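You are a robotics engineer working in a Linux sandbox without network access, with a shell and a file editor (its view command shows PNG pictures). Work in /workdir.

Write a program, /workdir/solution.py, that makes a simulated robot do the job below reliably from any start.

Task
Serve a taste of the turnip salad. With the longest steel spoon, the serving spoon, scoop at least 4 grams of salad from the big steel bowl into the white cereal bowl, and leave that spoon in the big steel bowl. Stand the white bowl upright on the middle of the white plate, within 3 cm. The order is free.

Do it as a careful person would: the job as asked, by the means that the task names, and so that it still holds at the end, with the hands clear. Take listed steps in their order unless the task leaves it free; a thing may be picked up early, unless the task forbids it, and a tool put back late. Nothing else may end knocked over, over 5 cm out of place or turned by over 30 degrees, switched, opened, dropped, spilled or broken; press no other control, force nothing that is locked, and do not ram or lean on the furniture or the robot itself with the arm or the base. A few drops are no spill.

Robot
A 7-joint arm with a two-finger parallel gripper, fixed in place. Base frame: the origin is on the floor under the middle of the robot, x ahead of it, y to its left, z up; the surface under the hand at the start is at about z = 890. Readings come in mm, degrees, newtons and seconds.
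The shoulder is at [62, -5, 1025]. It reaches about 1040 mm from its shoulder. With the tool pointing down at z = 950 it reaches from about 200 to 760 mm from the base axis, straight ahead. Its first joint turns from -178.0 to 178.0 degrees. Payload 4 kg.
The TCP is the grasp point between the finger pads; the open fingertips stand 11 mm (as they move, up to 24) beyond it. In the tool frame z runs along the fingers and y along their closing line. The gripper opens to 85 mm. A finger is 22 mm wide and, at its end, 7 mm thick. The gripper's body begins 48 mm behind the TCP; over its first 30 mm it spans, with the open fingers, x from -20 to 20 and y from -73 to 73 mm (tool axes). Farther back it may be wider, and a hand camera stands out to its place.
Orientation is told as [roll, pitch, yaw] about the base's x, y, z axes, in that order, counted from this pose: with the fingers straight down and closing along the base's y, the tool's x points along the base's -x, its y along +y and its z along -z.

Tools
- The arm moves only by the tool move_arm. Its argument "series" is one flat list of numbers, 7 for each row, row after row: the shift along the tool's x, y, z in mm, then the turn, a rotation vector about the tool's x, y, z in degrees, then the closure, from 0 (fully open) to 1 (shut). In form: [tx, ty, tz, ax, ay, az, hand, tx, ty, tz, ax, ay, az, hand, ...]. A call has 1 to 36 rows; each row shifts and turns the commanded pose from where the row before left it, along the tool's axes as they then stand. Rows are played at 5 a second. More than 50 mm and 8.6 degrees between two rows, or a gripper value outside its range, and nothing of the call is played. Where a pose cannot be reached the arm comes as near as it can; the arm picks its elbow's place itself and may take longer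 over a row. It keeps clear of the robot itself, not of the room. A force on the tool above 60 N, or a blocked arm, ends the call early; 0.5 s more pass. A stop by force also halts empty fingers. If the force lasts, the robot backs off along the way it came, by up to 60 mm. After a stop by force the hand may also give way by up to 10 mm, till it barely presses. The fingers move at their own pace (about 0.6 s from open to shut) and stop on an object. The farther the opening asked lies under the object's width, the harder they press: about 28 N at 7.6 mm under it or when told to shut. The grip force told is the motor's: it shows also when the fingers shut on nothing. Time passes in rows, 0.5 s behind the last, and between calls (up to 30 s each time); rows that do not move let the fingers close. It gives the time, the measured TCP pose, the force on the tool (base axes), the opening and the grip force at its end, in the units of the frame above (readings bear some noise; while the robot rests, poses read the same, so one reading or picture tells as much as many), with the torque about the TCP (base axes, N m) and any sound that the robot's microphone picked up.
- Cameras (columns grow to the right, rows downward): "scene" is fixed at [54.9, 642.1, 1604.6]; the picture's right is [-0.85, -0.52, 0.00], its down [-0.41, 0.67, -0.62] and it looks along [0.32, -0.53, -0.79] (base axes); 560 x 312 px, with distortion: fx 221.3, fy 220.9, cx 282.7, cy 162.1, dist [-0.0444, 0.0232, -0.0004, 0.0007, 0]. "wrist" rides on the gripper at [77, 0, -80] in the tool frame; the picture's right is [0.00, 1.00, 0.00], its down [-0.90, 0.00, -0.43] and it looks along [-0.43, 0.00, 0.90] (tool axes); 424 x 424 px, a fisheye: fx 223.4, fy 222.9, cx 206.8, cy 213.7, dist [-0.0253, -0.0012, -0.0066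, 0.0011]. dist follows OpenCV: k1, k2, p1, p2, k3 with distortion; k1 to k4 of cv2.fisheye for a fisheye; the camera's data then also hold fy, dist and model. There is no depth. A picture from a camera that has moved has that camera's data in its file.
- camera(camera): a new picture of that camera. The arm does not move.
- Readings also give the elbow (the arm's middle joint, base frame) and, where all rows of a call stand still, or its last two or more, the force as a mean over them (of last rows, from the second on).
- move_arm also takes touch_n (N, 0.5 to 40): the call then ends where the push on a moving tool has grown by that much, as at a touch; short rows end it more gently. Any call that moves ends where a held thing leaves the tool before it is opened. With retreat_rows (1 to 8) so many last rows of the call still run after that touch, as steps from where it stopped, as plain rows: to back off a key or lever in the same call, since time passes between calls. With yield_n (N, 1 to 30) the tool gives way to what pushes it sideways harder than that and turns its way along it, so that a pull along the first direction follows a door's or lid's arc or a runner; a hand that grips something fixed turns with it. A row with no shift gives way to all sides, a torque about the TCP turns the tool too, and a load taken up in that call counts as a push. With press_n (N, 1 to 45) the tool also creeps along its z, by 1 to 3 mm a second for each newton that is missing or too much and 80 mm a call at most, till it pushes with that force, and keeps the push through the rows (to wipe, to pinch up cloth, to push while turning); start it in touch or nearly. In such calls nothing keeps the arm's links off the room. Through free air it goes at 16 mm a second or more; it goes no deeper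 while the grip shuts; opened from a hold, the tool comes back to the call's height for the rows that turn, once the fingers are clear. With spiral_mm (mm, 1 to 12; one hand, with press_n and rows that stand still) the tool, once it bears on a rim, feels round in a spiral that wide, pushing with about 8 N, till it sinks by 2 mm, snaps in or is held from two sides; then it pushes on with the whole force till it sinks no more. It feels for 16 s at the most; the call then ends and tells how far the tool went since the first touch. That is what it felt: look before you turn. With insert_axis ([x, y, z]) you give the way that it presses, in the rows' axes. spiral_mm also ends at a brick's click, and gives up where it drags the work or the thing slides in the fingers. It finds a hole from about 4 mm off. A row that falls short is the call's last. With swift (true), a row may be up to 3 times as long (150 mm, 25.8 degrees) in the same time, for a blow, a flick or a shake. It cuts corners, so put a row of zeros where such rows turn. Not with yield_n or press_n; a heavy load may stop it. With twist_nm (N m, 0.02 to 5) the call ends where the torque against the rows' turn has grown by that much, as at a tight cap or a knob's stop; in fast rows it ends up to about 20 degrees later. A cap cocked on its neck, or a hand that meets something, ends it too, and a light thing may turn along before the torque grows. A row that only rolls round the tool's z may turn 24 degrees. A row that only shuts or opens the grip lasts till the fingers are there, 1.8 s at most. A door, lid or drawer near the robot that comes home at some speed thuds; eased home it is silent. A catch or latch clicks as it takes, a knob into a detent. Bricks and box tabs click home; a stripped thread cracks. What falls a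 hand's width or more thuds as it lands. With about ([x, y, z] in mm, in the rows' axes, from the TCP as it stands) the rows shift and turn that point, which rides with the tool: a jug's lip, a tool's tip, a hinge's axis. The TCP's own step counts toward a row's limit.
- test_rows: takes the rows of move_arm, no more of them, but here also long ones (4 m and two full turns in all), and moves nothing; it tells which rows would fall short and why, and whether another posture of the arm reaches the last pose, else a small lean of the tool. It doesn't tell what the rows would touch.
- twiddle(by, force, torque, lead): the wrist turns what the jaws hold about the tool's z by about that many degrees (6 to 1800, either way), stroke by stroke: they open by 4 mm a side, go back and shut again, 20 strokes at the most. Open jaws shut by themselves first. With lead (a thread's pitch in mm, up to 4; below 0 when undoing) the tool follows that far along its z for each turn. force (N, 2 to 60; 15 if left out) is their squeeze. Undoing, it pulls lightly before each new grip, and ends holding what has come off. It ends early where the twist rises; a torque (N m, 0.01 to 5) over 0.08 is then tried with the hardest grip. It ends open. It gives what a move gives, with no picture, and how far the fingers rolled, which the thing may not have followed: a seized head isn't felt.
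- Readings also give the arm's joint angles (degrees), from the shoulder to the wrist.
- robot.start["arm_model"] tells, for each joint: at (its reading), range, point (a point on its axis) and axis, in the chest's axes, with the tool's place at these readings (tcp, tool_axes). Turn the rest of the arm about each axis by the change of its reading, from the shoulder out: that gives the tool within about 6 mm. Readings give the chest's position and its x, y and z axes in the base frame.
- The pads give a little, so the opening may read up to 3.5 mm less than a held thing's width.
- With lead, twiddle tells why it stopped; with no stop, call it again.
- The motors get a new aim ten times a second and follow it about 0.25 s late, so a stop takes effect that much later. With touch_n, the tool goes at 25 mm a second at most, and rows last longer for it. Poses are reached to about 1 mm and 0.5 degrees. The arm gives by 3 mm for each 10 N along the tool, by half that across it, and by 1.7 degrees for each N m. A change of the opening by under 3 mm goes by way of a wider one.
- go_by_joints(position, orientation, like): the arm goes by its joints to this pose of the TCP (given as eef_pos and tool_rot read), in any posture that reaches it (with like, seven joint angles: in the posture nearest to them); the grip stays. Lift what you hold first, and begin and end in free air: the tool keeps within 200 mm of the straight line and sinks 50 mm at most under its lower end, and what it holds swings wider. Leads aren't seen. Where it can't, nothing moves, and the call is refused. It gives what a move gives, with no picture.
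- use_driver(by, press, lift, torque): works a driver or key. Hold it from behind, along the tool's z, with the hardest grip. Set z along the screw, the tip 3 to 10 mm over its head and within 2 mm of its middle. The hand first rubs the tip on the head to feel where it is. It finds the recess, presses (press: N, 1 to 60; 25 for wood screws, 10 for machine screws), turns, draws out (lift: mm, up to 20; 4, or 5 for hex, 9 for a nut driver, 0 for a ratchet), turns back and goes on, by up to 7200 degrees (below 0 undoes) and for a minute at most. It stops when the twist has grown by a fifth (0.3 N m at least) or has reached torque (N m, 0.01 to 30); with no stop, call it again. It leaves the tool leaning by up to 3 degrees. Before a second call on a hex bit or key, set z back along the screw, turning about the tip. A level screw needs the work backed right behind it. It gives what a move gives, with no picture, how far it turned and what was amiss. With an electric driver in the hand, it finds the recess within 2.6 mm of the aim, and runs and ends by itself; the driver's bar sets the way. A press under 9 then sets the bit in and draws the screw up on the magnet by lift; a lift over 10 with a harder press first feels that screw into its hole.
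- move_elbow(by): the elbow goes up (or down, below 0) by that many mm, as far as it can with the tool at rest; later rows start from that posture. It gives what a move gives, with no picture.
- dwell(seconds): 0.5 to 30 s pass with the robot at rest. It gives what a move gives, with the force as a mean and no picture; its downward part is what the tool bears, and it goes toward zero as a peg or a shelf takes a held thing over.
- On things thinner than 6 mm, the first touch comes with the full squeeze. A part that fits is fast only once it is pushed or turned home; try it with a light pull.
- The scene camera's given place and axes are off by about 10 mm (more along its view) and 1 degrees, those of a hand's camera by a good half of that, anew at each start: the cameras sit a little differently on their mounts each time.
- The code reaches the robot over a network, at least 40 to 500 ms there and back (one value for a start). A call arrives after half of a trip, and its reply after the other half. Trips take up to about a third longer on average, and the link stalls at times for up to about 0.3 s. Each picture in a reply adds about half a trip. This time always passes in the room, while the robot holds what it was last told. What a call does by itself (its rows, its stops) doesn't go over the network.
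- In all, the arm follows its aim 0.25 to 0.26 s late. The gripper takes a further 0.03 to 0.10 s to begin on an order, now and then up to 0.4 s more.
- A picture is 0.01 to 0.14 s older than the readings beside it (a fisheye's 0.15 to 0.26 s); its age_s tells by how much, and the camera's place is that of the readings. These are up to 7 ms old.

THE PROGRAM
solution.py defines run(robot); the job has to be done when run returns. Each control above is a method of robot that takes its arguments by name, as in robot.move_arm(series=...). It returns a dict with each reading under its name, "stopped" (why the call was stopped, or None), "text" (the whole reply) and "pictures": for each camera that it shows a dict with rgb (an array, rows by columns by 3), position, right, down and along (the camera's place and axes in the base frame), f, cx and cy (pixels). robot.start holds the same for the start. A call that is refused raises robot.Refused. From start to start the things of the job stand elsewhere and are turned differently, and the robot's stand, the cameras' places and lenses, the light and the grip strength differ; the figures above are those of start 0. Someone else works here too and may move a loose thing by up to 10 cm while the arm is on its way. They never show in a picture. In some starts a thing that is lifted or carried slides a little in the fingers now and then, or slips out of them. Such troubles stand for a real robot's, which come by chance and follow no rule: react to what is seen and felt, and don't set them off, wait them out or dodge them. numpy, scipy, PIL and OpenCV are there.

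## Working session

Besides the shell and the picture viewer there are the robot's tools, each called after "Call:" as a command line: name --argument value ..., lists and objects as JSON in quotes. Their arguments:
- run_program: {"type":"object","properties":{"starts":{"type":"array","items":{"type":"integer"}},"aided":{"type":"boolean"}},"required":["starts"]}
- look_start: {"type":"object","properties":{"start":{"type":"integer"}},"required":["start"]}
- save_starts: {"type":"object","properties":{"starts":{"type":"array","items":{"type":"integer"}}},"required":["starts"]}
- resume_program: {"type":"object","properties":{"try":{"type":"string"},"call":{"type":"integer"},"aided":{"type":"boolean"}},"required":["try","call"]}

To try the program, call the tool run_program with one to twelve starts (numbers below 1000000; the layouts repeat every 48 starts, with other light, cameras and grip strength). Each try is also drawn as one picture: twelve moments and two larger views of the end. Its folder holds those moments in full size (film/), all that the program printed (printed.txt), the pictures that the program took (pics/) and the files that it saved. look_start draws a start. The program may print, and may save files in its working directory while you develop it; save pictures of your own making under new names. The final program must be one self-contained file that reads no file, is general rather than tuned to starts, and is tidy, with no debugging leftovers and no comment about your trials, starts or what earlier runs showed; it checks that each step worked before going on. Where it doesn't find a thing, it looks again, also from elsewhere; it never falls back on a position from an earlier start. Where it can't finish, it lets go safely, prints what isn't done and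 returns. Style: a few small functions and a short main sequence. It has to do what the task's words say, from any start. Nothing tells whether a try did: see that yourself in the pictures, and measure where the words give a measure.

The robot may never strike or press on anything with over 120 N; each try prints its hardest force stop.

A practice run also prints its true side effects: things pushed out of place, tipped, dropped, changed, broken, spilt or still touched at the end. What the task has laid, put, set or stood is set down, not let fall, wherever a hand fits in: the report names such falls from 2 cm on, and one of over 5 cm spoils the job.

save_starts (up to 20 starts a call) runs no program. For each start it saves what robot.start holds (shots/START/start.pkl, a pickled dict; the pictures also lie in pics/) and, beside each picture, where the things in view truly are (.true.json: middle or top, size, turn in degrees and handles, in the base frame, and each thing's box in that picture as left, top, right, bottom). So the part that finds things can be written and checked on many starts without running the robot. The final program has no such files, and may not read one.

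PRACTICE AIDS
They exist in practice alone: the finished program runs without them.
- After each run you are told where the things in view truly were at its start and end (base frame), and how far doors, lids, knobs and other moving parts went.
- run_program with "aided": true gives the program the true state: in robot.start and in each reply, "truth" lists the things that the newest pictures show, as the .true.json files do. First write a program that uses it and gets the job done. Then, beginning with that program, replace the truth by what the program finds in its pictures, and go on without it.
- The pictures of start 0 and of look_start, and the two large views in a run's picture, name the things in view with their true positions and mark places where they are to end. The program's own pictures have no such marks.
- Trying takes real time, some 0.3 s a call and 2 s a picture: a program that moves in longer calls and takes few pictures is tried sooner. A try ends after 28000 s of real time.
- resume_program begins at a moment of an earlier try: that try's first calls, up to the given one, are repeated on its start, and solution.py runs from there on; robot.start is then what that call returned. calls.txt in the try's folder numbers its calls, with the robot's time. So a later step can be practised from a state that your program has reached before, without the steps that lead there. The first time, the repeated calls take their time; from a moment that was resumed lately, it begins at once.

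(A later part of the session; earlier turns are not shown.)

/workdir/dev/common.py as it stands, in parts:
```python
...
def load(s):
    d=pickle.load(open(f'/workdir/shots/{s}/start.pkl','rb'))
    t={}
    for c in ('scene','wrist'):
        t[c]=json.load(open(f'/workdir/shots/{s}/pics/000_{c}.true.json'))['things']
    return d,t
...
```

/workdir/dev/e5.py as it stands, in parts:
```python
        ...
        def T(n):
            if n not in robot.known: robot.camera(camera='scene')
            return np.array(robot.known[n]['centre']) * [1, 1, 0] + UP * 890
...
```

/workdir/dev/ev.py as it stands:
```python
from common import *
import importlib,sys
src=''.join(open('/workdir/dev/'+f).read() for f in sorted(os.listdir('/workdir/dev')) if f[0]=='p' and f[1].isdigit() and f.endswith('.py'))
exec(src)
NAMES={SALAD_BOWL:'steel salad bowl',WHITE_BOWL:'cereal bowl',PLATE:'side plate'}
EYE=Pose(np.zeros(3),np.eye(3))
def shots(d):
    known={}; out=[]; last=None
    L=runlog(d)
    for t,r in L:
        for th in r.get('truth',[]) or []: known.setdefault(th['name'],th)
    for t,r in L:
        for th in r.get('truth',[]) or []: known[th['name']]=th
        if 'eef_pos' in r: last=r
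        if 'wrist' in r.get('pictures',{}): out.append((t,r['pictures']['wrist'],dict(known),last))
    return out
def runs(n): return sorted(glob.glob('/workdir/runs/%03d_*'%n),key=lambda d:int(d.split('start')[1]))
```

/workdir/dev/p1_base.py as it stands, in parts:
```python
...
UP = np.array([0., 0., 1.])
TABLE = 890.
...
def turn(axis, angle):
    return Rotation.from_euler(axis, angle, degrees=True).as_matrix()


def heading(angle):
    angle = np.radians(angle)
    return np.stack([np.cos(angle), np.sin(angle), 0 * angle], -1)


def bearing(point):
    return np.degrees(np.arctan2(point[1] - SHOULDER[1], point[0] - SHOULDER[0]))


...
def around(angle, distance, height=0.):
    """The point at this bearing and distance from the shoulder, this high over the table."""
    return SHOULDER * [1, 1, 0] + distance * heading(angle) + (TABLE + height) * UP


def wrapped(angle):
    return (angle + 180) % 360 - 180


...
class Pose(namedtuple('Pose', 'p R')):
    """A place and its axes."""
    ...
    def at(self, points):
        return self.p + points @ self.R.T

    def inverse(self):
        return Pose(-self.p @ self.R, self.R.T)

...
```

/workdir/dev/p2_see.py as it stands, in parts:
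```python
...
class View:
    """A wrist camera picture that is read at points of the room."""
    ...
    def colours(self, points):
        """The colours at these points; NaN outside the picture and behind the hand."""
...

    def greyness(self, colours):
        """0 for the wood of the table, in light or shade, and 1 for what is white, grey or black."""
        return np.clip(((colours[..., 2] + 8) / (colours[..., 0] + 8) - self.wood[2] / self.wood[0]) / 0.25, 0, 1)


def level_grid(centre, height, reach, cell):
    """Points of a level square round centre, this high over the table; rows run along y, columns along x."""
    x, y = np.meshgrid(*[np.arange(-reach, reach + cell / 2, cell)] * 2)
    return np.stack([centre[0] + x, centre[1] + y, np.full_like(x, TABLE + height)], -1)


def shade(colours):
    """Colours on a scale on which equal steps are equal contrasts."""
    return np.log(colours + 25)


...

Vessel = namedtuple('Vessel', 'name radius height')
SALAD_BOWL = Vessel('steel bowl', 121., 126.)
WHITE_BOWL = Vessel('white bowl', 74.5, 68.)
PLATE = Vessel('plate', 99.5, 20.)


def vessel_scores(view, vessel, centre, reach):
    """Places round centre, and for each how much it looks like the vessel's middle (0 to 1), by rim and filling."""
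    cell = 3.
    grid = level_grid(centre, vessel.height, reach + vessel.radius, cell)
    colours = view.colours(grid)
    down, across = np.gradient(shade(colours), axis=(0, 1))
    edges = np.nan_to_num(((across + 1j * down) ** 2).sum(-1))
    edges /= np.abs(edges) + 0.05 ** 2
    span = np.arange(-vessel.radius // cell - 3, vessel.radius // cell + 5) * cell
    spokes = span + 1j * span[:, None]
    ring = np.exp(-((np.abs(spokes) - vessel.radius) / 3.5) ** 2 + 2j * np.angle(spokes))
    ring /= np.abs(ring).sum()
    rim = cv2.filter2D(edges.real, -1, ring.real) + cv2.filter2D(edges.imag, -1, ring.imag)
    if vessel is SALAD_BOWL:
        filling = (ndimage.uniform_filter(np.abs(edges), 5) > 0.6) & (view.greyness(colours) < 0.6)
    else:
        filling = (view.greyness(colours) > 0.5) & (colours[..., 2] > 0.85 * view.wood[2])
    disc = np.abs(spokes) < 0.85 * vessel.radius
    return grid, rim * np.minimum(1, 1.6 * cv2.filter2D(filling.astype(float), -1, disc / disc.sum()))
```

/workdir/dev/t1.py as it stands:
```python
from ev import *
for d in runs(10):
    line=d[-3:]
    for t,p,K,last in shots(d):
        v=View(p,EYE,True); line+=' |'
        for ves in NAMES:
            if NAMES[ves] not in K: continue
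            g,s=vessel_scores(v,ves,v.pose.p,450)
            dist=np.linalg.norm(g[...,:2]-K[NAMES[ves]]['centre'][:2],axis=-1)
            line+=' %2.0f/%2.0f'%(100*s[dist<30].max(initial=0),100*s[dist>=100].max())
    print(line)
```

```bash
cd /workdir/dev; cat >> p2_see.py <<'E'


def rim_points(view, vessel, centre, band):
    """The sharpest edge within band of where the rim should be, on each of many spokes that show one."""
    spokes = heading(np.arange(0., 360., 4.))
    radii = vessel.radius + np.arange(-band, band + 0.1, 0.4)
    middle = np.array([*centre[:2], TABLE + vessel.height])
    slope = np.gradient(shade(view.colours(middle + spokes[:, None] * radii[:, None])), axis=1)
    sharpness = np.linalg.norm(slope, axis=-1)
    clear = ~np.isnan(sharpness).any(axis=1) & (sharpness.max(axis=1) > 0.01)
    return middle + spokes[clear] * radii[sharpness[clear].argmax(axis=1), None]


def spot_vessel(view, vessel, near, reach):
    """The vessel's foot point within reach of near, and how well it shows."""
    grid, scores = vessel_scores(view, vessel, near, reach)
    centre = grid.reshape(-1, 3)[scores.argmax()]
    points = rim_points(view, vessel, centre, 7)[:, :2]
    if len(points) > 20:
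        centre = optimize.least_squares(lambda c: np.linalg.norm(points - c, axis=1) - vessel.radius,
                                        centre[:2], loss='cauchy').x
    return np.array([*centre[:2], TABLE]), scores.max()
E
cat > t2.py <<'E'
from ev import *
def mount_of(x): return Pose(x[:3],Rotation.from_rotvec(x[3:6],degrees=True).as_matrix())
def calib(pics,K,use,truthc=False,free_f=False,free_r=False):
    x=np.zeros(7+6+3); 
    V=list(NAMES); T=np.array([K[NAMES[v]]['centre'][:2] for v in V])
    obs=[]
    for p in pics:
        v=View(p,EYE,True)
        for i,ves in enumerate(V):
            if ves not in use: continue
            c,s=spot_vessel(v,ves,T[i],30)
            if s>.55:
                obs.append((v.told,i,v.pose.inverse().at(rim_points(v,ves,c,8))))
    def res(x,split=False):
        out=[]
        for told,i,q in obs:
            cam=told@mount_of(x); q2=q
            if free_f:
                rr=np.hypot(q[:,0],q[:,1]); an=np.arctan2(rr,q[:,2])*(1+x[6]/100); q2=np.c_[q[:,:2]/rr[:,None]*np.sin(an)[:,None],np.cos(an)]
            d=q2@cam.R.T; P=cam.p+d*((TABLE+V[i].height-cam.p[2])/d[:,2])[:,None]
            out.append(np.linalg.norm(P[:,:2]-T[i]-(0 if truthc else x[7+2*i:9+2*i]),axis=1)-V[i].radius-(x[13+i] if free_r else 0))
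        if split: return out
        return np.concatenate(out+[x[:3]/8,x[3:6]/.7,x[6:7]/2,x[7:]/100])
    r=optimize.least_squares(res,x,loss='cauchy',f_scale=1.)
    return r.x,[(i,round(float(np.median(np.abs(o))),1)) for o,(t,i,q) in zip(res(r.x,True),obs)]
if __name__=='__main__':
  np.set_printoptions(precision=1,suppress=True,linewidth=200)
  for d in runs(10):
    S=shots(d)
    if len(S)<5: continue
    pics=[s[1] for s in S[:5]]; K=S[4][2]
    x,o=calib(pics,K,NAMES,True,True,True); print(d[-2:],'truth',x[:7],x[13:],o)
    x,o=calib(pics,K,NAMES); print('   free ',x[:7],x[7:13])
    x,o=calib(pics,K,[WHITE_BOWL,PLATE]); print('   white',x[:7],x[7:13])
E
python t2.py
```

```text
48 truth [-7.2 -1.5  4.   0.5 -0.  -0.2 -0.3] [-2.3  0.8  1.5] [(1, 0.6), (2, 0.6), (1, 0.9), (2, 0.5), (0, 1.8), (1, 0.5), (2, 0.6), (2, 0.6)]
   free  [-6.  -2.7  8.8  0.4 -0.1 -0.2 -0. ] [-2.3  2.8  1.   0.8  0.8 -2.5]
   white [-6.  -2.4  9.   0.4 -0.1 -0.3  0. ] [ 0.   0.   1.   0.8  0.8 -2.6]
49 truth [ 2.2  1.6 -4.2  0.  -0.1 -0.3 -0.2] [-0.   0.4  1.1] [(1, 0.9), (2, 0.5), (1, 0.8), (2, 0.4), (1, 0.9), (2, 0.5), (2, 0.6)]
   free  [ 2.9  1.3 -1.7 -0.  -0.2 -0.3  0. ] [-0.  -0.   0.4 -0.1 -0.1 -1.7]
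   white [ 2.9  1.3 -1.7 -0.  -0.2 -0.3  0. ] [-0.  -0.   0.4 -0.1 -0.1 -1.7]
50 truth [ 3.7  5.7 -2.3 -0.4 -0.2 -0.6 -1.3] [0.3 1.2 1.1] [(1, 0.8), (2, 0.6), (1, 0.6), (2, 0.6), (0, 7.4), (1, 0.7), (2, 0.6), (2, 0.5)]
   free  [ 4.8  4.9  8.  -0.4 -0.2 -0.7  0. ] [-8.5  8.6  0.9  1.4 -0.1 -1.7]
   white [ 4.7  5.1  8.2 -0.4 -0.2 -0.7 -0. ] [-0.   0.   0.9  1.5 -0.1 -1.8]
51 truth [-6.4  5.1 -7.   0.4  0.9  0.7 -1.8] [0.7 1.3 1.8] [(0, 5.2), (1, 1.0), (0, 4.1), (0, 7.9), (1, 0.5), (2, 1.1), (2, 0.5)]
   free  [ 6.9  4.8  2.9 -0.  -0.5  0.6 -0. ] [-1.2 -3.4  5.6 -0.2  4.6 -3.6]
   white [ 7.8  6.9  4.5  0.1 -0.5  0.3 -0. ] [-0.  -0.   6.9 -1.2  4.6 -5.6]
52 truth [-1.6  0.6 -4.1 -0.2 -0.5 -0.7 -0.4] [-1.7  1.   1.4] [(0, 1.4), (1, 0.4), (2, 0.5), (1, 0.5), (2, 0.8), (0, 4.5), (1, 0.4), (2, 1.7), (2, 0.6)]
   free  [ 0.   4.   1.1  0.3 -0.7 -0.7 -0. ] [-1.8  2.   0.9 -0.5  0.  -1.6]
   white [-0.2  3.8  1.8  0.3 -0.6 -0.7  0. ] [ 0.   0.   1.  -0.4  0.3 -1.9]
53 truth [-2.2  1.3 -5.6 -0.5  0.1 -0.3  0.4] [0.  0.9 1.4] [(1, 1.2), (2, 0.7), (1, 0.6), (2, 0.7), (1, 0.5), (2, 0.5), (2, 0.6)]
   free  [-0.3  3.6 -2.3 -0.2 -0.  -0.3 -0. ] [ 0.   0.   0.9 -0.3  1.2 -2.3]
   white [-0.3  3.6 -2.3 -0.2 -0.  -0.3 -0. ] [ 0.   0.   0.9 -0.3  1.2 -2.3]
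54 truth [ 3.   0.2  4.9  0.4 -0.2  0.4 -0.9] [-1.7 -0.9  0.8] [(0, 3.9), (1, 1.0), (2, 0.9), (2, 1.1), (0, 2.1), (1, 1.6), (2, 0.7)]
   free  [ 1.4 -6.3  7.3 -0.6 -0.1 -0.   0. ] [-2.1 -0.1 -2.7 -1.8 -3.8 -1.7]
   white [-0.1 -9.3  5.7 -0.9  0.1  0.3 -0. ] [ 0.   0.  -3.7 -1.  -3.  -0.3]
56 truth [ 0.6  1.7 -1.6 -0.2  0.2 -0.3 -0.6] [0.  0.8 1.2] [(0, 4.2), (1, 0.6), (0, 2.4), (1, 0.5), (2, 0.4), (2, 0.5)]
   free  [ 4.4  0.9  2.1 -0.4 -0.2 -0.3  0. ] [-0.   0.9  2.  -0.1  1.6 -0.9]
   white [ 6.   2.7  3.6 -0.3 -0.3 -0.4 -0. ] [-0.   0.   3.2 -0.7  2.2 -2.5]
57 truth [ 4.   0.1  2.5  0.2 -0.1 -0.3 -0.6] [0.8 1.3 1.2] [(0, 6.9), (1, 0.7), (0, 8.2), (1, 0.4), (2, 0.4), (2, 0.4)]
   free  [11.8  2.9  7.9  0.5 -1.  -0.3  0. ] [ 1.1  2.5  3.6  0.   2.4 -2. ]
   white [12.7  1.   8.2  0.4 -1.  -0.1 -0. ] [ 0.  -0.   4.   1.7  4.1 -1.3]
58 truth [ -7.3  -0.7 -15.5   1.1   0.2   0.3  -2. ] [-1.2  1.3  1.1] [(0, 1.5), (1, 0.4), (2, 0.8), (1, 0.4), (2, 0.4), (2, 0.3)]
   free  [ 0.3 -0.2 -4.6  0.6 -0.6 -0.4  0. ] [ 4.6  2.9  3.2 -1.8  1.  -4.4]
   white [ 0.1 -0.9 -4.   0.7 -0.6 -0.1  0. ] [ 0.  -0.   3.1 -1.1  1.6 -3.5]
59 truth [-8.3  5.4  6.2  0.1  1.   0.  -0.5] [-0.6  0.2  0.8] [(0, 2.2), (1, 1.0), (0, 1.4), (0, 1.5), (1, 1.3), (2, 0.9), (2, 0.3)]
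   free  [-6.4  0.6  6.  -0.9  0.6 -0.4 -0. ] [-1.1 -0.3 -2.  -1.8 -1.1 -1.8]
   white [-6.9 -0.8  6.  -0.9  0.7 -0.2  0. ] [ 0.  -0.  -2.3 -1.  -0.2 -0.9]
```

```bash
cd /workdir/dev; sed -i "s/74.5, 68./75.2, 68./; s/99.5, 20./100.6, 20./" p2_see.py; cat > t3.py <<'E'
from t2 import *
np.set_printoptions(precision=1,suppress=True,linewidth=200)
ims=[]
for d in runs(10):
    S=shots(d)
    if len(S)<5: continue
    pics=[s[1] for s in S[:5]]; K=S[4][2]
    x,o=calib(pics,K,[WHITE_BOWL,PLATE],True); 
    y,o=calib(pics,K,[WHITE_BOWL,PLATE]); print(d[-2:],'truth',x[:6],'free',y[:6],y[9:13])
    v=View(pics[2],mount_of(x),True)
    c=np.array(K['steel salad bowl']['centre'])*[1,1,0]+UP*1016
    P=c+heading(np.arange(0,360,.5))[None]*np.arange(60,140,.5)[:,None,None]
    im=np.nan_to_num(v.colours(P))[...,::-1].astype(np.uint8).copy()
    for r in (100,110,122): im[int((r-60)*2),::12]=(0,0,255)
    ims.append(im)
cv2.imwrite('out/a.png',grid(ims,2))
E
python t3.py
```

```text
48 truth [-7.1 -1.6  5.6  0.4 -0.  -0.2] free [-6.6 -1.5  6.2  0.5 -0.1 -0.3] [ 0.7  0.7 -0.  -0.5]
49 truth [ 2.5  0.6 -4.2 -0.1 -0.2 -0.3] free [ 2.8  0.8 -3.9 -0.1 -0.2 -0.3] [ 0.3  0.1  0.  -0. ]
50 truth [ 4.7  3.5  3.6 -0.8 -0.3 -0.6] free [ 4.6  3.2  4.  -0.7 -0.3 -0.7] [ 0.5  1.  -0.2  0.1]
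51 truth [-4.9  2.3  0.4 -0.1  0.7  0.7] free [ 3.5  6.   1.5 -0.  -0.3  0.3] [ 4.4 -2.   1.8 -3.9]
52 truth [-1.4  0.1 -1.7 -0.3 -0.5 -0.6] free [-1.3  0.4 -1.2 -0.3 -0.5 -0.7] [ 0.4 -0.1 -0.3 -0.9]
53 truth [-2.7  2.3 -6.5 -0.4  0.2 -0.3] free [-1.4  2.6 -5.7 -0.4  0.1 -0.4] [ 0.7 -0.4  0.4 -1. ]
54 truth [ 3.1 -6.5  8.6 -0.5 -0.2  0.4] free [-4.8 -6.5  5.8 -0.6  0.5 -0.1] [-5.1 -3.9 -5.8 -0.3]
56 truth [ 1.3  0.9  0.4 -0.3  0.1 -0.3] free [ 2.6  2.4  0.6 -0.3 -0.1 -0.5] [ 0.9 -1.1 -0.7 -1.1]
57 truth [ 5.8  0.8  5.2  0.4 -0.4 -0.3] free [ 9.   1.5  5.3  0.5 -0.8 -0.2] [ 1.5  0.3  1.  -0.2]
58 truth [-3.  -3.1 -7.8  0.7 -0.4  0.3] free [-2.7 -0.6 -7.   0.8 -0.4 -0.2] [ 1.3 -1.7 -0.7 -2.4]
59 truth [-7.9  3.7  6.9 -0.2  0.9 -0. ] free [-10.5  -1.5   5.1  -0.5   1.1   0.3] [-4.7  0.5  0.   3.8]
```

View /workdir/dev/out/a.png

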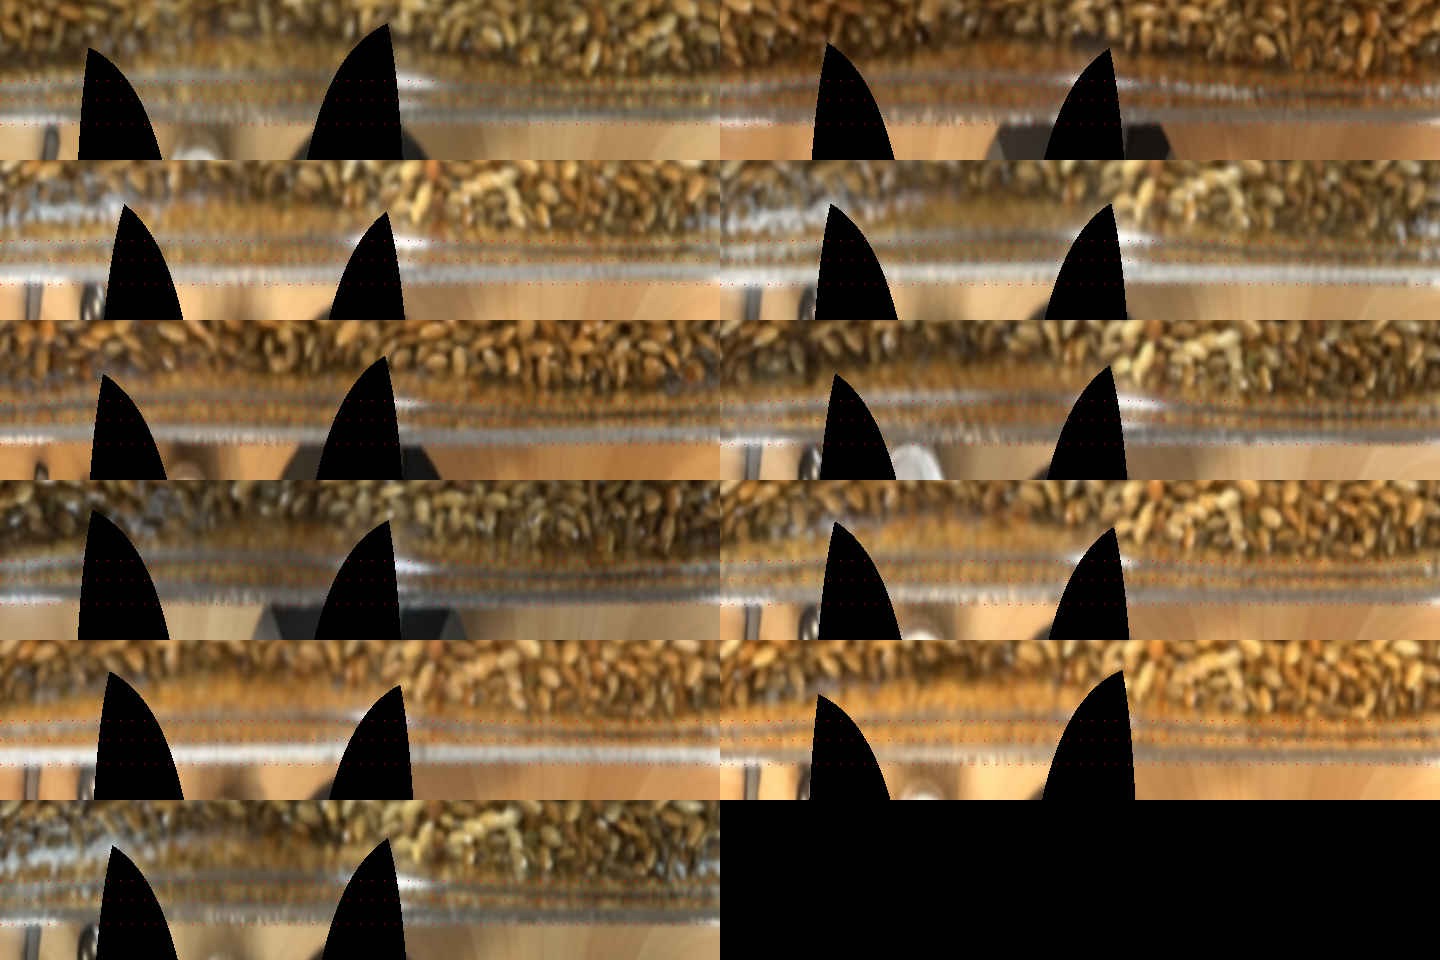

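```bash
cd /workdir/dev; python - <<'E'
s=open('p2_see.py').read()
s=s.replace(s[s.index("Vessel = namedtuple"):s.index("def vessel_scores")],'''# edge: how red, green and blue change outward over the rim. slant: how far from the side its near rim still shows.
Vessel = namedtuple('Vessel', 'name radius height edge slant')
SALAD_BOWL = Vessel('steel bowl', 113., 126., (-1, 0, 1), 0.3)
WHITE_BOWL = Vessel('white bowl', 75.2, 68., (0.5, 0, -1), 0.25)
PLATE = Vessel('plate', 100.6, 20., (0.5, 0, -1), 1.2)


''')
s=s.replace(s[s.index("    slope = np.gradient(shade(view.colours(middle"):s.index("    return middle + spokes[clear]")],'''    sharpness = np.gradient(shade(view.colours(middle + spokes[:, None] * radii[:, None])) @ vessel.edge, axis=1)
    eye = view.pose.p - middle
    clear = (sharpness.max(axis=1) > 0.005) & (spokes @ eye - vessel.radius < vessel.slant * eye[2])
''')
open('p2_see.py','w').write(s)
E
cat > t3.py <<'E'
from t2 import *
np.set_printoptions(precision=1,suppress=True,linewidth=200)
for d in runs(10):
    S=shots(d)
    if len(S)<5: continue
    pics=[s[1] for s in S[:5]]; K=S[4][2]
    x,o=calib(pics,K,[WHITE_BOWL,PLATE],True,False,True); 
    y,o=calib(pics,K,[WHITE_BOWL,PLATE]); print(d[-2:],'truth',x[:6],x[14:],'free',y[:6],y[9:13],[b for a,b in o])
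    for p in pics[:3]:
        v=View(p,mount_of(x),True); T=np.array(K['steel salad bowl']['centre'])
        c,s=spot_vessel(v,SALAD_BOWL,T,60)
        if s>.3: print('        big',(c-T)[:2],round(s,2),np.median(np.linalg.norm(rim_points(v,SALAD_BOWL,c,7)[:,:2]-T[:2],axis=1)).round(1),end='')
    print()
E
python t3.py
```

```text
48 truth [-7.3 -2.2  4.8  0.3  0.  -0.2] [0.5 0.8] free [-6.5 -1.7  6.9  0.5 -0.1 -0.3] [ 0.7  0.7  0.1 -0.9] [0.4, 0.6, 0.5, 0.8, 0.4, 0.7, 0.7]
        big [0.2 1.8] 0.48 110.8        big [ 2.4 -1.9] 0.55 112.5
49 truth [ 2.3  1.1 -3.7 -0.  -0.2 -0.3] [0.3 0.3] free [ 3.4  1.5 -2.8  0.1 -0.3 -0.3] [ 0.7  0.5  0.4 -0.3] [0.4, 0.6, 0.4, 0.5, 0.4, 0.6, 0.4]
        big [-40.5  55.7] 0.31 112.2        big [ 0.7 -0.4] 0.62 112.4
50 truth [ 4.8  2.5  2.1 -0.9 -0.4 -0.6] [0.8 0.4] free [ 4.3  3.4  4.5 -0.7 -0.2 -0.7] [ 0.6  1.  -0.4 -0.4] [0.4, 0.6, 0.4, 0.4, 0.5, 0.7, 0.4]
        big [-0.5  0.6] 0.69 111.9
51 truth [-3.9  1.2 -1.2 -0.3  0.5  0.8] [1. 1.] free [ 2.9  4.4  2.4  0.  -0.1  0.6] [ 3.7 -0.3  2.6 -2.6] [0.5, 0.3, 0.5, 0.5]
        big [-4.  -0.3] 0.59 111.7        big [3.2 2.9] 0.52 113.4        big [ 1.2 -0.1] 0.69 112.3
52 truth [-1.7 -1.2 -2.7 -0.5 -0.5 -0.6] [0.5 0.7] free [-1.3  1.5 -0.5 -0.1 -0.5 -0.7] [ 0.6 -0.2 -0.2 -1.3] [0.4, 1.0, 0.4, 1.0, 0.4, 1.3, 0.5]
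        big [-1.9 11.1] 0.71 111.7        big [-0.2 -1.2] 0.68 112.6
53 truth [-2.5  1.4 -7.1 -0.5  0.2 -0.3] [0.7 0.5] free [-0.9  2.6 -4.5 -0.3  0.  -0.3] [ 0.9 -0.2  0.7 -1.3] [0.6, 0.6, 0.4, 0.5, 0.5, 0.5, 0.6]
        big [-8.  11.1] 0.4 111.8        big [ 2.  -2.3] 0.64 113.6
54 truth [ 2.3 -5.1  9.4 -0.2 -0.1  0.3] [0.4 0.6] free [ 3.6 -4.7 10.6 -0.2 -0.2  0.3] [ 0.7  0.6  0.6 -1. ] [0.4, 0.8, 1.4, 0.4, 0.3, 0.4]
        big [-4.7 14.8] 0.63 107.0        big [ 0.3 -1.9] 0.58 112.4
56 truth [ 1.9  0.4  0.4 -0.4 -0.  -0.3] [0.2 0.2] free [ 2.6  0.6  0.9 -0.4 -0.1 -0.3] [0.6 0.3 0.2 0.1] [0.5, 0.4, 0.5, 0.3]
        big [-1.4 -0.5] 0.69 112.1        big [ 3.8 -0.9] 0.49 112.5        big [ 0.7 -1.3] 0.62 112.7
57 truth [ 5.7 -0.4  4.2  0.1 -0.4 -0.3] [0.8 0.5] free [ 9.8 -2.1  5.7  0.3 -0.8  0.4] [1.2 3.5 3.4 2. ] [0.5, 0.3, 0.4, 0.4]
        big [-2.7  0. ] 0.78 112.4        big [3.6 2.9] 0.5 112.5        big [ 0.7 -0.2] 0.7 112.5
58 truth [-3.1 -4.2 -9.1  0.5 -0.5  0.3] [0.6 0.4] free [-1.9 -1.9 -7.   0.7 -0.5 -0. ] [ 1.5 -0.8  0.2 -1.9] [0.4, 0.9, 0.3, 0.5, 0.3]
        big [-3.5  2. ] 0.67 112.5        big [2.9 3.6] 0.54 115.1        big [ 1.8 -1.1] 0.61 113.9
59 truth [-1.6  2.8  6.6 -0.3 -0.2 -0.4] [0.4 0.3] free [ 1.5  5.2  8.  -0.2 -0.5 -0.6] [ 1.6 -1.2  0.2 -1.7] [0.4, 0.3, 0.5, 0.3]
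        big [ 0.3 -0.2] 0.57 109.6        big [3.1 1.9] 0.56 113.0        big [ 2.1 -2.5] 0.54 113.1
```

```bash
cd /workdir/dev; cat > t4.py <<'E'
from t2 import *
ims=[]; acc=[]
S_=np.arange(-160,160,.5); W=np.arange(-45,45,.5); s,w=np.meshgrid(S_,W)
z=np.interp(s,[-134,-100,-75,-40,0,40,54,94,134],[2,2,3,9,16,21,20,17,15])
cal={}
for d in runs(10):
    S=shots(d)
    if len(S)<5: continue
    pics=[x[1] for x in S[:5]]; K=S[6][2]
    x,o=calib(pics,K,[WHITE_BOWL,PLATE],True,False,True); cal[d]=x
    sp=K['serving spoon']; F=Pose(np.array([*sp['centre'][:2],890]),turn('z',sp['yaw']))
    v=View(S[6][1],mount_of(x),True); c=v.colours(F.at(np.stack([s,w,z],-1)))
    g=v.greyness(c); acc.append(g)
    if len(ims)<14: ims+=[np.nan_to_num(c)[...,::-1].astype(np.uint8),(np.nan_to_num(g)*255).astype(np.uint8)]
pickle.dump(cal,open('cal10.pkl','wb'))
m=np.nanmean(acc,0); ims.append((m*255).astype(np.uint8))
cv2.imwrite('out/a.png',cv2.resize(grid(ims,2),None,fx=.8,fy=.8))
for k in list(range(-140,50,15))+list(range(40,142,6)):
    col=m[:,int((k+160)*2)]; print(k,round(col.max(),2),round(col.sum()*.5/max(col.max(),.5),1),round((col*W).sum()/col.sum(),1),end=' | ')
E
python t4.py
```

```text
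-140 0.3 47.8 -1.1 | -125 0.93 34.5 -0.4 | -110 0.94 30.5 0.1 | -95 0.95 29.7 -0.4 | -80 0.96 27.0 -1.0 | -65 0.96 23.7 -0.9 | -50 0.94 22.5 -1.1 | -35 0.95 21.8 -1.3 | -20 0.96 21.5 -1.9 | -5 0.98 21.4 -1.8 | 10 0.97 21.5 -1.6 | 25 0.99 21.1 -0.9 | 40 0.97 21.2 -1.8 | 40 0.97 21.2 -1.8 | 46 0.97 20.6 -1.0 | 52 0.87 21.2 0.2 | 58 0.91 30.8 0.6 | 64 0.95 40.9 0.2 | 70 0.97 49.5 -0.0 | 76 0.96 52.0 0.4 | 82 0.94 50.8 0.7 | 88 0.95 51.7 1.3 | 94 0.99 51.0 1.6 | 100 0.98 55.6 0.1 | 106 1.0 56.9 0.2 | 112 0.99 54.9 -0.1 | 118 1.0 51.4 0.1 | 124 1.0 46.3 0.6 | 130 1.0 38.4 0.9 | 136 0.76 29.3 2.3 | 
```

View /workdir/dev/out/a.png

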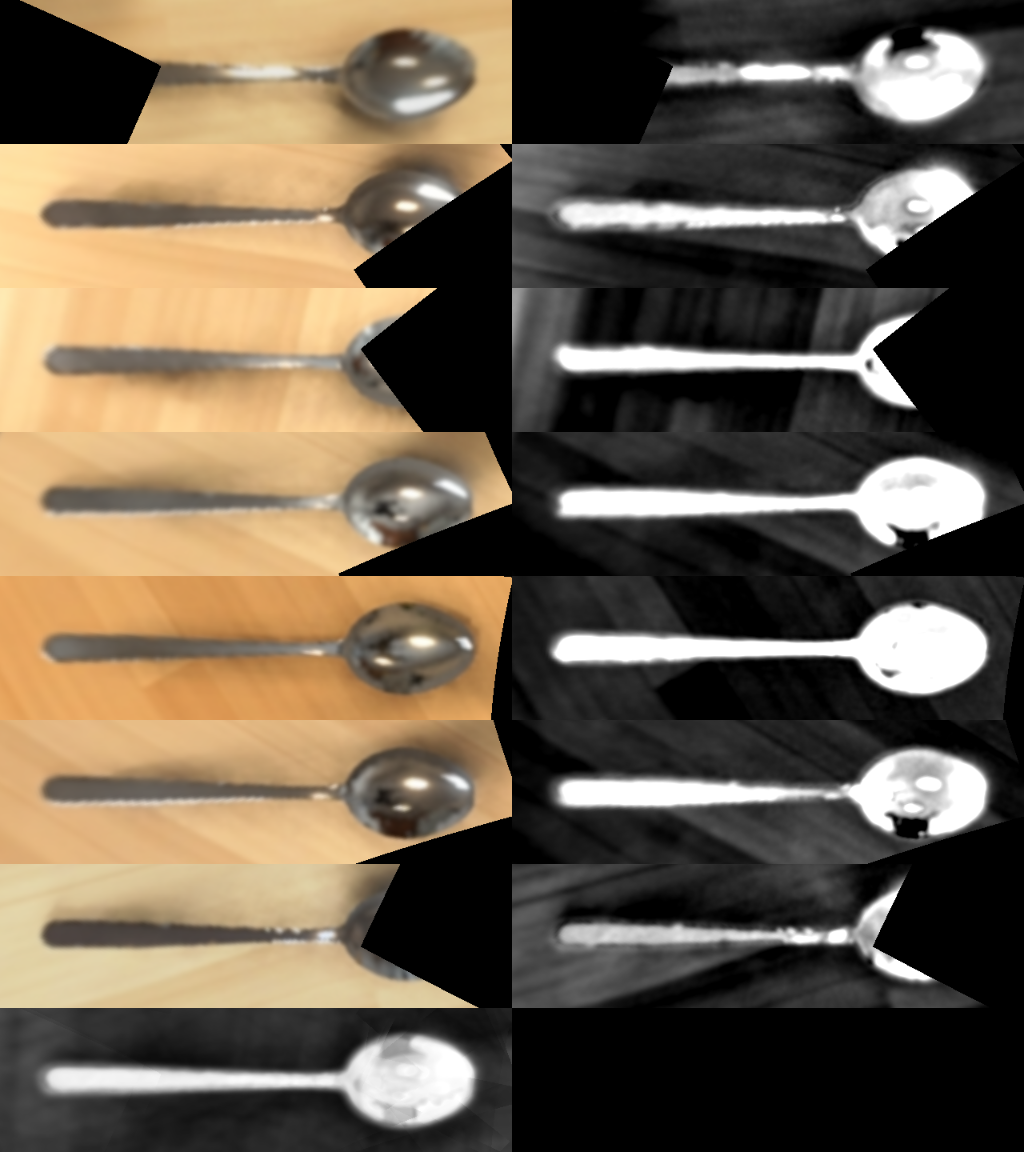

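```bash
cd /workdir/dev; python - <<'E'
s=open('p2_see.py').read()
s=s.replace("""

def level_grid""","""
    def not_wood(self, points):
        colours = self.colours(points)
        return np.maximum(self.greyness(colours), np.clip((0.6 - colours[..., 0] / self.wood[0]) / 0.2, 0, 1))


def level_grid""",1)
open('p2_see.py','w').write(s)
E
cat > p3_spoon.py <<'E'


# ---------------------------------------------------------------- the spoon
# The spoon's own frame lies on the table under its middle, with x toward the head and z up.

HEAD = np.array([94.5, 0., 10.])
TIP = np.array([134.5, 0., 15.])


def spoon_height(x):
    return np.interp(x, [-75, -40, 0, 40, 54, 134], [3, 9, 16, 21, 20, 15])


def spoon_outline(margin):
    """Points round the spoon, margin outside its edge."""
    along = np.linspace(-124, 44, 22)
    half = np.interp(along, [-100, -40, 0, 35], [8, 6.5, 5, 3.8]) + margin
    end, head = np.radians(np.linspace(120, 240, 7)), np.radians(np.linspace(-150, 150, 36))
    x = np.concatenate([along, along, -126 + (8 + margin) * np.cos(end), HEAD[0] + (40 + margin) * np.cos(head)])
    y = np.concatenate([half, -half, (8 + margin) * np.sin(end), (28.5 + margin) * np.sin(head)])
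    return np.column_stack([x, y, spoon_height(x)])


def spoon_match(view, spoon, band=2.5):
    """How well the picture shows the spoon's edge there (up to 1); what is hidden counts for little."""
    inside, outside = (view.not_wood(spoon.at(spoon_outline(margin))) for margin in (-min(band, 3.5), band))
    return np.nan_to_num(inside - outside, nan=0.4).mean()


def lying(x, y, yaw):
    return Pose(np.array([x, y, TABLE]), turn('z', yaw))


def fit_spoon(view, pose_of, guess, steps):
    """Vary the numbers that pose_of takes until the spoon's edge matches best; gives the pose and the match."""
    for band in (7, 2.5):
        simplex = guess + np.vstack([np.zeros(len(guess)), np.diag(steps) * band / 5])
        best = optimize.minimize(lambda numbers: -spoon_match(view, pose_of(*numbers), band), guess,
                                 method='Nelder-Mead', options={'initial_simplex': simplex, 'xatol': 0.2, 'fatol': 1})
        guess = best.x
    return pose_of(*guess), -best.fun


def spot_spoon(view, near, reach):
    """The serving spoon lying on the table within reach of near, or None."""
    cell, half = 3., 52
    grid = level_grid(near, 12, reach + 140, cell)
    marks = np.nan_to_num(view.not_wood(grid), nan=0.3)
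    guesses = []
    for yaw in range(0, 360, 5):
        pattern = np.zeros((2 * half + 1, 2 * half + 1))
        for margin, weight in ((-3.5, 1), (9, -1)):
            x, y, _ = np.round(spoon_outline(margin) @ turn('z', yaw).T / cell).astype(int).T
            np.add.at(pattern, (y + half, x + half), weight)
        scores = cv2.filter2D(marks, -1, pattern)
        guesses.append((scores.max(), *grid.reshape(-1, 3)[scores.argmax(), :2], yaw))
    for guess in sorted(guesses, reverse=True)[:6]:
        spoon, match = fit_spoon(view, lying, np.array(guess[1:]), [5, 5, 3])
        shine = np.nanstd(shade(view.colours(spoon.at(spoon_outline(-10)[-36:])))[:, 1])
        DEBUG.append((spoon, match, shine))
DEBUG=[]
E
cat > t5.py <<'E'
from t2 import *
import time,warnings; warnings.simplefilter('ignore')
cal=pickle.load(open('cal10.pkl','rb'))
for d,x in cal.items():
    S=shots(d); K=S[6][2]; sp=K['serving spoon']; line=d[-2:]
    for i in (0,1,2,5,6):
        v=View(S[i][1],mount_of(x),True); DEBUG.clear(); t0=time.time()
        spot_spoon(v,np.array(K['black spatula']['centre']) if i<5 else around(40,780),250)
        s,m,sh=max(DEBUG,key=lambda e:e[1]); e=s.p[:2]-sp['centre'][:2]
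        if np.linalg.norm(e)<20: line+=' | OK %.1f %.1f %.1f m%.2f s%.2f'%(*e,wrapped(np.degrees(np.arctan2(s.R[1,0],s.R[0,0]))-sp['yaw']),m,sh)
        else: line+=' | %s m%.2f s%.2f'%('spat' if np.linalg.norm(s.p[:2]-K['black spatula']['centre'][:2])<30 else 'xx',m,sh)
    print(line,round(time.time()-t0,1))
E
python t5.py
```

```text
48 | spat m0.34 s0.09 | spat m0.33 s0.26 | xx m0.29 s0.27 | OK -0.0 -1.2 0.5 m0.44 s0.38 | OK -0.7 -0.2 0.0 m0.54 s0.42 0.6
49 | spat m0.40 s0.07 | spat m0.36 s0.15 | spat m0.38 s0.32 | OK 0.7 0.2 -0.5 m0.41 s0.35 | OK -0.8 -2.6 0.3 m0.53 s0.49 0.6
50 | xx m0.38 s0.22 | xx m0.35 s0.04 | spat m0.31 s0.08 | OK -0.9 1.7 0.8 m0.57 s0.18 | OK -0.3 -0.3 0.6 m0.67 s0.15 0.7
51 | spat m0.25 s0.35 | spat m0.37 s0.20 | spat m0.31 s0.11 | OK -0.9 -0.4 -0.1 m0.58 s0.31 | OK -1.3 -0.9 -0.1 m0.63 s0.31 0.7
52 | spat m0.39 s0.23 | spat m0.38 s0.22 | spat m0.34 s0.28 | OK -0.7 -1.1 0.1 m0.68 s0.21 | OK -0.7 -0.9 0.1 m0.81 s0.21 0.5
53 | xx m0.34 s0.30 | spat m0.32 s0.18 | spat m0.27 s0.05 | OK -0.2 -1.7 -0.1 m0.56 s0.35 | OK -1.2 -2.4 -0.4 m0.68 s0.39 0.8
54 | spat m0.33 s0.18 | spat m0.35 s0.18 | xx m0.27 s0.35 | OK -3.0 2.2 -0.0 m0.38 s0.41 | OK -0.1 -2.2 0.4 m0.65 s0.08 0.5
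56 | spat m0.31 s0.11 | spat m0.36 s0.20 | spat m0.36 s0.03 | OK -1.4 0.7 0.4 m0.46 s0.24 | OK -0.2 -1.5 0.0 m0.62 s0.15 0.5
57 | spat m0.26 s0.06 | OK 0.9 0.5 -0.3 m0.38 s0.03 | spat m0.34 s0.05 | OK -1.0 0.3 0.5 m0.55 s0.26 | OK -1.0 2.8 0.6 m0.62 s0.28 0.8
58 | spat m0.29 s0.05 | spat m0.45 s0.19 | spat m0.36 s0.31 | OK -0.2 1.1 1.9 m0.33 s0.16 | OK 0.4 1.0 0.8 m0.47 s0.16 0.6
59 | spat m0.21 s0.08 | spat m0.32 s0.04 | spat m0.29 s0.04 | OK -0.6 0.8 -0.8 m0.43 s0.41 | OK -0.3 -0.3 0.3 m0.67 s0.13 0.7
```

```bash
cd /workdir/dev; cat > t5.py <<'E'
from t2 import *
import time,warnings; warnings.simplefilter('ignore')
cal=pickle.load(open('cal10.pkl','rb'))
gx,gy=np.meshgrid(np.arange(-33,34,3.),np.arange(-24,25,3.)); k=(gx/33)**2+(gy/22)**2<1
INNER=np.c_[gx[k]+94.5,gy[k],np.full(k.sum(),10.)]
def feats(v,s):
    i,o=(v.not_wood(s.at(spoon_outline(m))) for m in (-3.5,4.5)); ok=~np.isnan(i+o)
    e=(i-o>.3)&(o<.5)
    c=v.colours(s.at(INNER))[:,2]
    return ok.mean(),e[ok].mean(),np.nanpercentile(c,97)/v.wood[2],np.nanstd(np.log(c+25))
good=[];bad=[]
for d,x in cal.items():
    S=shots(d); K=S[6][2]; sp=K['serving spoon']
    for i in range(7):
        v=View(S[i][1],mount_of(x),True); DEBUG.clear()
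        spot_spoon(v,np.array(K['black spatula']['centre']) if i<4 else around(40,780),250)
        for s,m,sh in DEBUG:
            e=np.linalg.norm(s.p[:2]-sp['centre'][:2]); dy=abs(wrapped(np.degrees(np.arctan2(s.R[1,0],s.R[0,0]))-sp['yaw']))
            if e<6 and dy<3:
                if i>4: good.append((m,*feats(v,s)))
            elif e>40: bad.append((m,*feats(v,s)))
np.set_printoptions(precision=2,suppress=True)
good=np.array(good); bad=np.array(bad)
print(np.nanpercentile(good,[0,10,50,100],axis=0)); print(np.nanpercentile(bad,[0,50,90,100],axis=0)); print(bad[np.argsort(-np.nan_to_num(bad[:,2]*(bad[:,1]>.7)))[:60:4]])
E
python t5.py
```

```text
[[0.33 0.66 0.63 0.57 0.09]
 [0.41 0.73 0.79 0.89 0.15]
 [0.57 0.94 0.98 1.83 0.28]
 [0.81 1.   1.   2.22 0.43]]
[[0.01 0.   0.02 0.38 0.01]
 [0.26 1.   0.41 1.22 0.16]
 [0.36 1.   0.59 2.17 0.36]
 [0.48 1.   0.87 2.82 0.57]]
[[0.41 1.   0.71 0.71 0.04]
 [0.31 1.   0.68 0.99 0.04]
 [0.33 1.   0.67 1.05 0.1 ]
 [0.36 1.   0.64 0.75 0.04]
 [0.37 1.   0.62 0.74 0.07]
 [0.32 1.   0.61 0.98 0.04]
 [0.31 1.   0.59 0.78 0.05]
 [0.35 1.   0.59 0.63 0.05]
 [0.36 1.   0.57 0.74 0.04]
 [0.32 1.   0.55 0.84 0.07]
 [0.21 1.   0.53 1.96 0.19]
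 [0.33 1.   0.52 0.79 0.06]
 [0.33 1.   0.51 0.86 0.09]
 [0.19 1.   0.51 1.22 0.09]
 [0.27 1.   0.49 1.05 0.05]]
```

```bash
cd /workdir/dev; cat > t6.py <<'E'
from t2 import *
import time,warnings; warnings.simplefilter('ignore')
cal=pickle.load(open('cal10.pkl','rb')); ims=[]
for d,x in list(cal.items())[:9]:
    S=shots(d); K=S[6][2]; sp=K['serving spoon']
    v=View(S[5][1],mount_of(x),True)
    g=level_grid(around(bearing(sp['centre']),740),25,300,2.); c=v.colours(g); nw=v.not_wood(g)
    b=shade(c)[...,1]; bb=np.nan_to_num(b,nan=np.nanmedian(b))
    line=np.abs(bb-cv2.medianBlur(bb.astype(np.float32),5))
    line=np.maximum(np.abs(bb-ndimage.median_filter(bb,7)),0)
    im=np.nan_to_num(c)[...,::-1].astype(np.uint8); m=im.copy()
    m[line>.03]=(255,128,0); m[line>.05]=(255,0,0); m[nw>.5]=(0,0,255)
    ims+=[im,m]
cv2.imwrite('out/a.png',grid(ims,6))
E
python t6.py
```

```text
(no output)
```

View /workdir/dev/out/a.png

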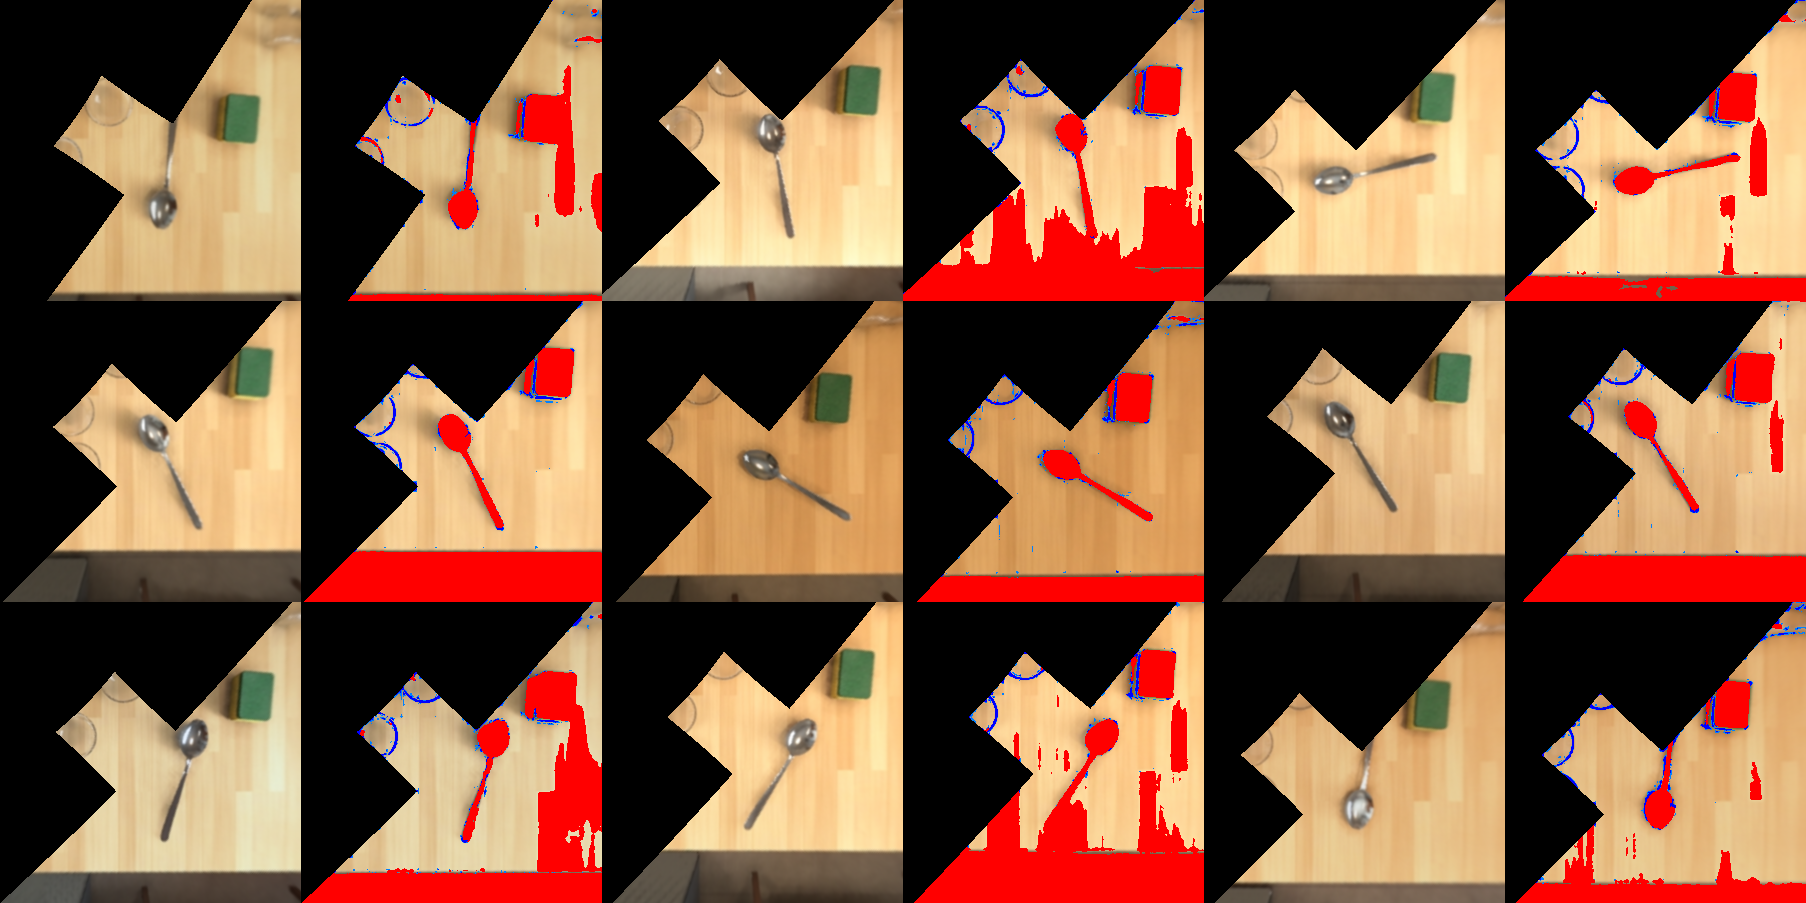

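```bash
cd /workdir/dev; python - <<'E'
s=open('p2_see.py').read()
a=s.index("    def greyness"); b=s.index("def level_grid")
s=s[:a]+'''    def greyness(self, colours):
        """0 for the wood of the table, in shade or glare, and 1 for what is white, grey or black."""
        red, blue = colours[..., 0], colours[..., 2]
        pale = ((blue + 8) / (red + 8) - self.wood[2] / self.wood[0]) / 0.25
        cold = (0.75 - (red - blue) / (self.wood[0] - self.wood[2])) / 0.4
        return np.clip(np.minimum(pale, cold), 0, 1)

    def not_wood(self, points):
        colours = self.colours(points)
        return np.maximum(self.greyness(colours), np.clip((0.6 - colours[..., 0] / self.wood[0]) / 0.2, 0, 1))


'''+s[b:]
open('p2_see.py','w').write(s)
E
python t6.py; python t5.py | head -8; python t1.py | cut -c1-110
```

```text
[[0.56 0.66 0.91 0.59 0.09]
 [0.61 0.72 0.92 0.86 0.14]
 [0.77 0.95 1.   1.85 0.28]
 [0.98 1.   1.   2.3  0.43]]
[[0.02 0.   0.02 0.39 0.01]
 [0.29 1.   0.45 1.29 0.19]
 [0.39 1.   0.62 2.2  0.33]
 [0.49 1.   0.78 2.82 0.48]]
t48 | 42/ 7 85/45 85/33 |  4/ 7 85/44 86/42 | 61/ 6 31/35  0/44 |  1/ 5 83/49 86/36 |  0/ 4  0/38 63/ 5 |  0/1
t49 | 29/16 69/49 62/31 |  0/ 8 81/51 69/33 | 63/ 6  3/36  0/43 |  0/ 6 76/47 63/32 |  0/ 3  0/42 56/33 |  0/1
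t50 | 19/17 76/36 79/25 |  0/ 7 85/40 83/32 | 67/ 6 34/35  0/42 |  0/ 4 84/42 80/31 |  0/ 2  0/38 71/ 6 |  0/ 
t51 | 60/ 7 82/36 40/41 | 52/ 9 12/37 34/44 | 69/ 6 26/36  0/43 |  0/ 5 84/48 86/35 |  0/ 3  0/41 72/ 7 |  0/ 
t52 | 74/ 7 80/14 25/30 | 14/ 7 70/36 39/42 | 67/ 7 17/36  0/43 |  1/ 5 83/40 69/39 |  0/ 3  0/18 13/20 |  0/ 
t53 | 42/15 78/46 82/39 |  0/ 9 77/51 81/43 | 62/ 7 29/39  0/47 |  4/ 5 74/49 81/40 |  0/ 4  0/39 60/10 |  0/ 
t54 | 62/ 7 86/50 61/34 |  5/ 6 48/46 82/45 | 61/ 7  2/35  0/45 |  0/ 4 84/51 75/33 |  0/ 2  0/40 58/ 5 |  0/1
t55 |  0/ 8 11/26  4/22
t56 | 69/ 9 83/36 34/42 | 49/ 9  5/35  1/41 | 61/ 7 26/35  0/42 |  2/ 4 82/45 83/36 |  0/ 3  0/38 71/ 9 |  0/1
t57 | 76/ 7 81/39 46/41 | 50/10  0/34 18/41 | 68/ 6 30/35  0/41 |  0/ 4 82/38 87/35 |  0/ 3  0/31 71/13 |  0/ 
t58 | 66/ 6 72/36 74/34 | 57/ 9 22/38 46/44 | 63/ 8 30/37  0/44 |  2/ 4 71/42 74/35 |  0/ 3  2/34 58/39 |  0/1
t59 | 61/ 8 84/39 43/45 | 57/11 32/36 42/44 | 54/ 6 32/36  0/45 |  1/ 4 84/47 73/38 |  0/ 4  0/41 64/ 4 |  0/1
```

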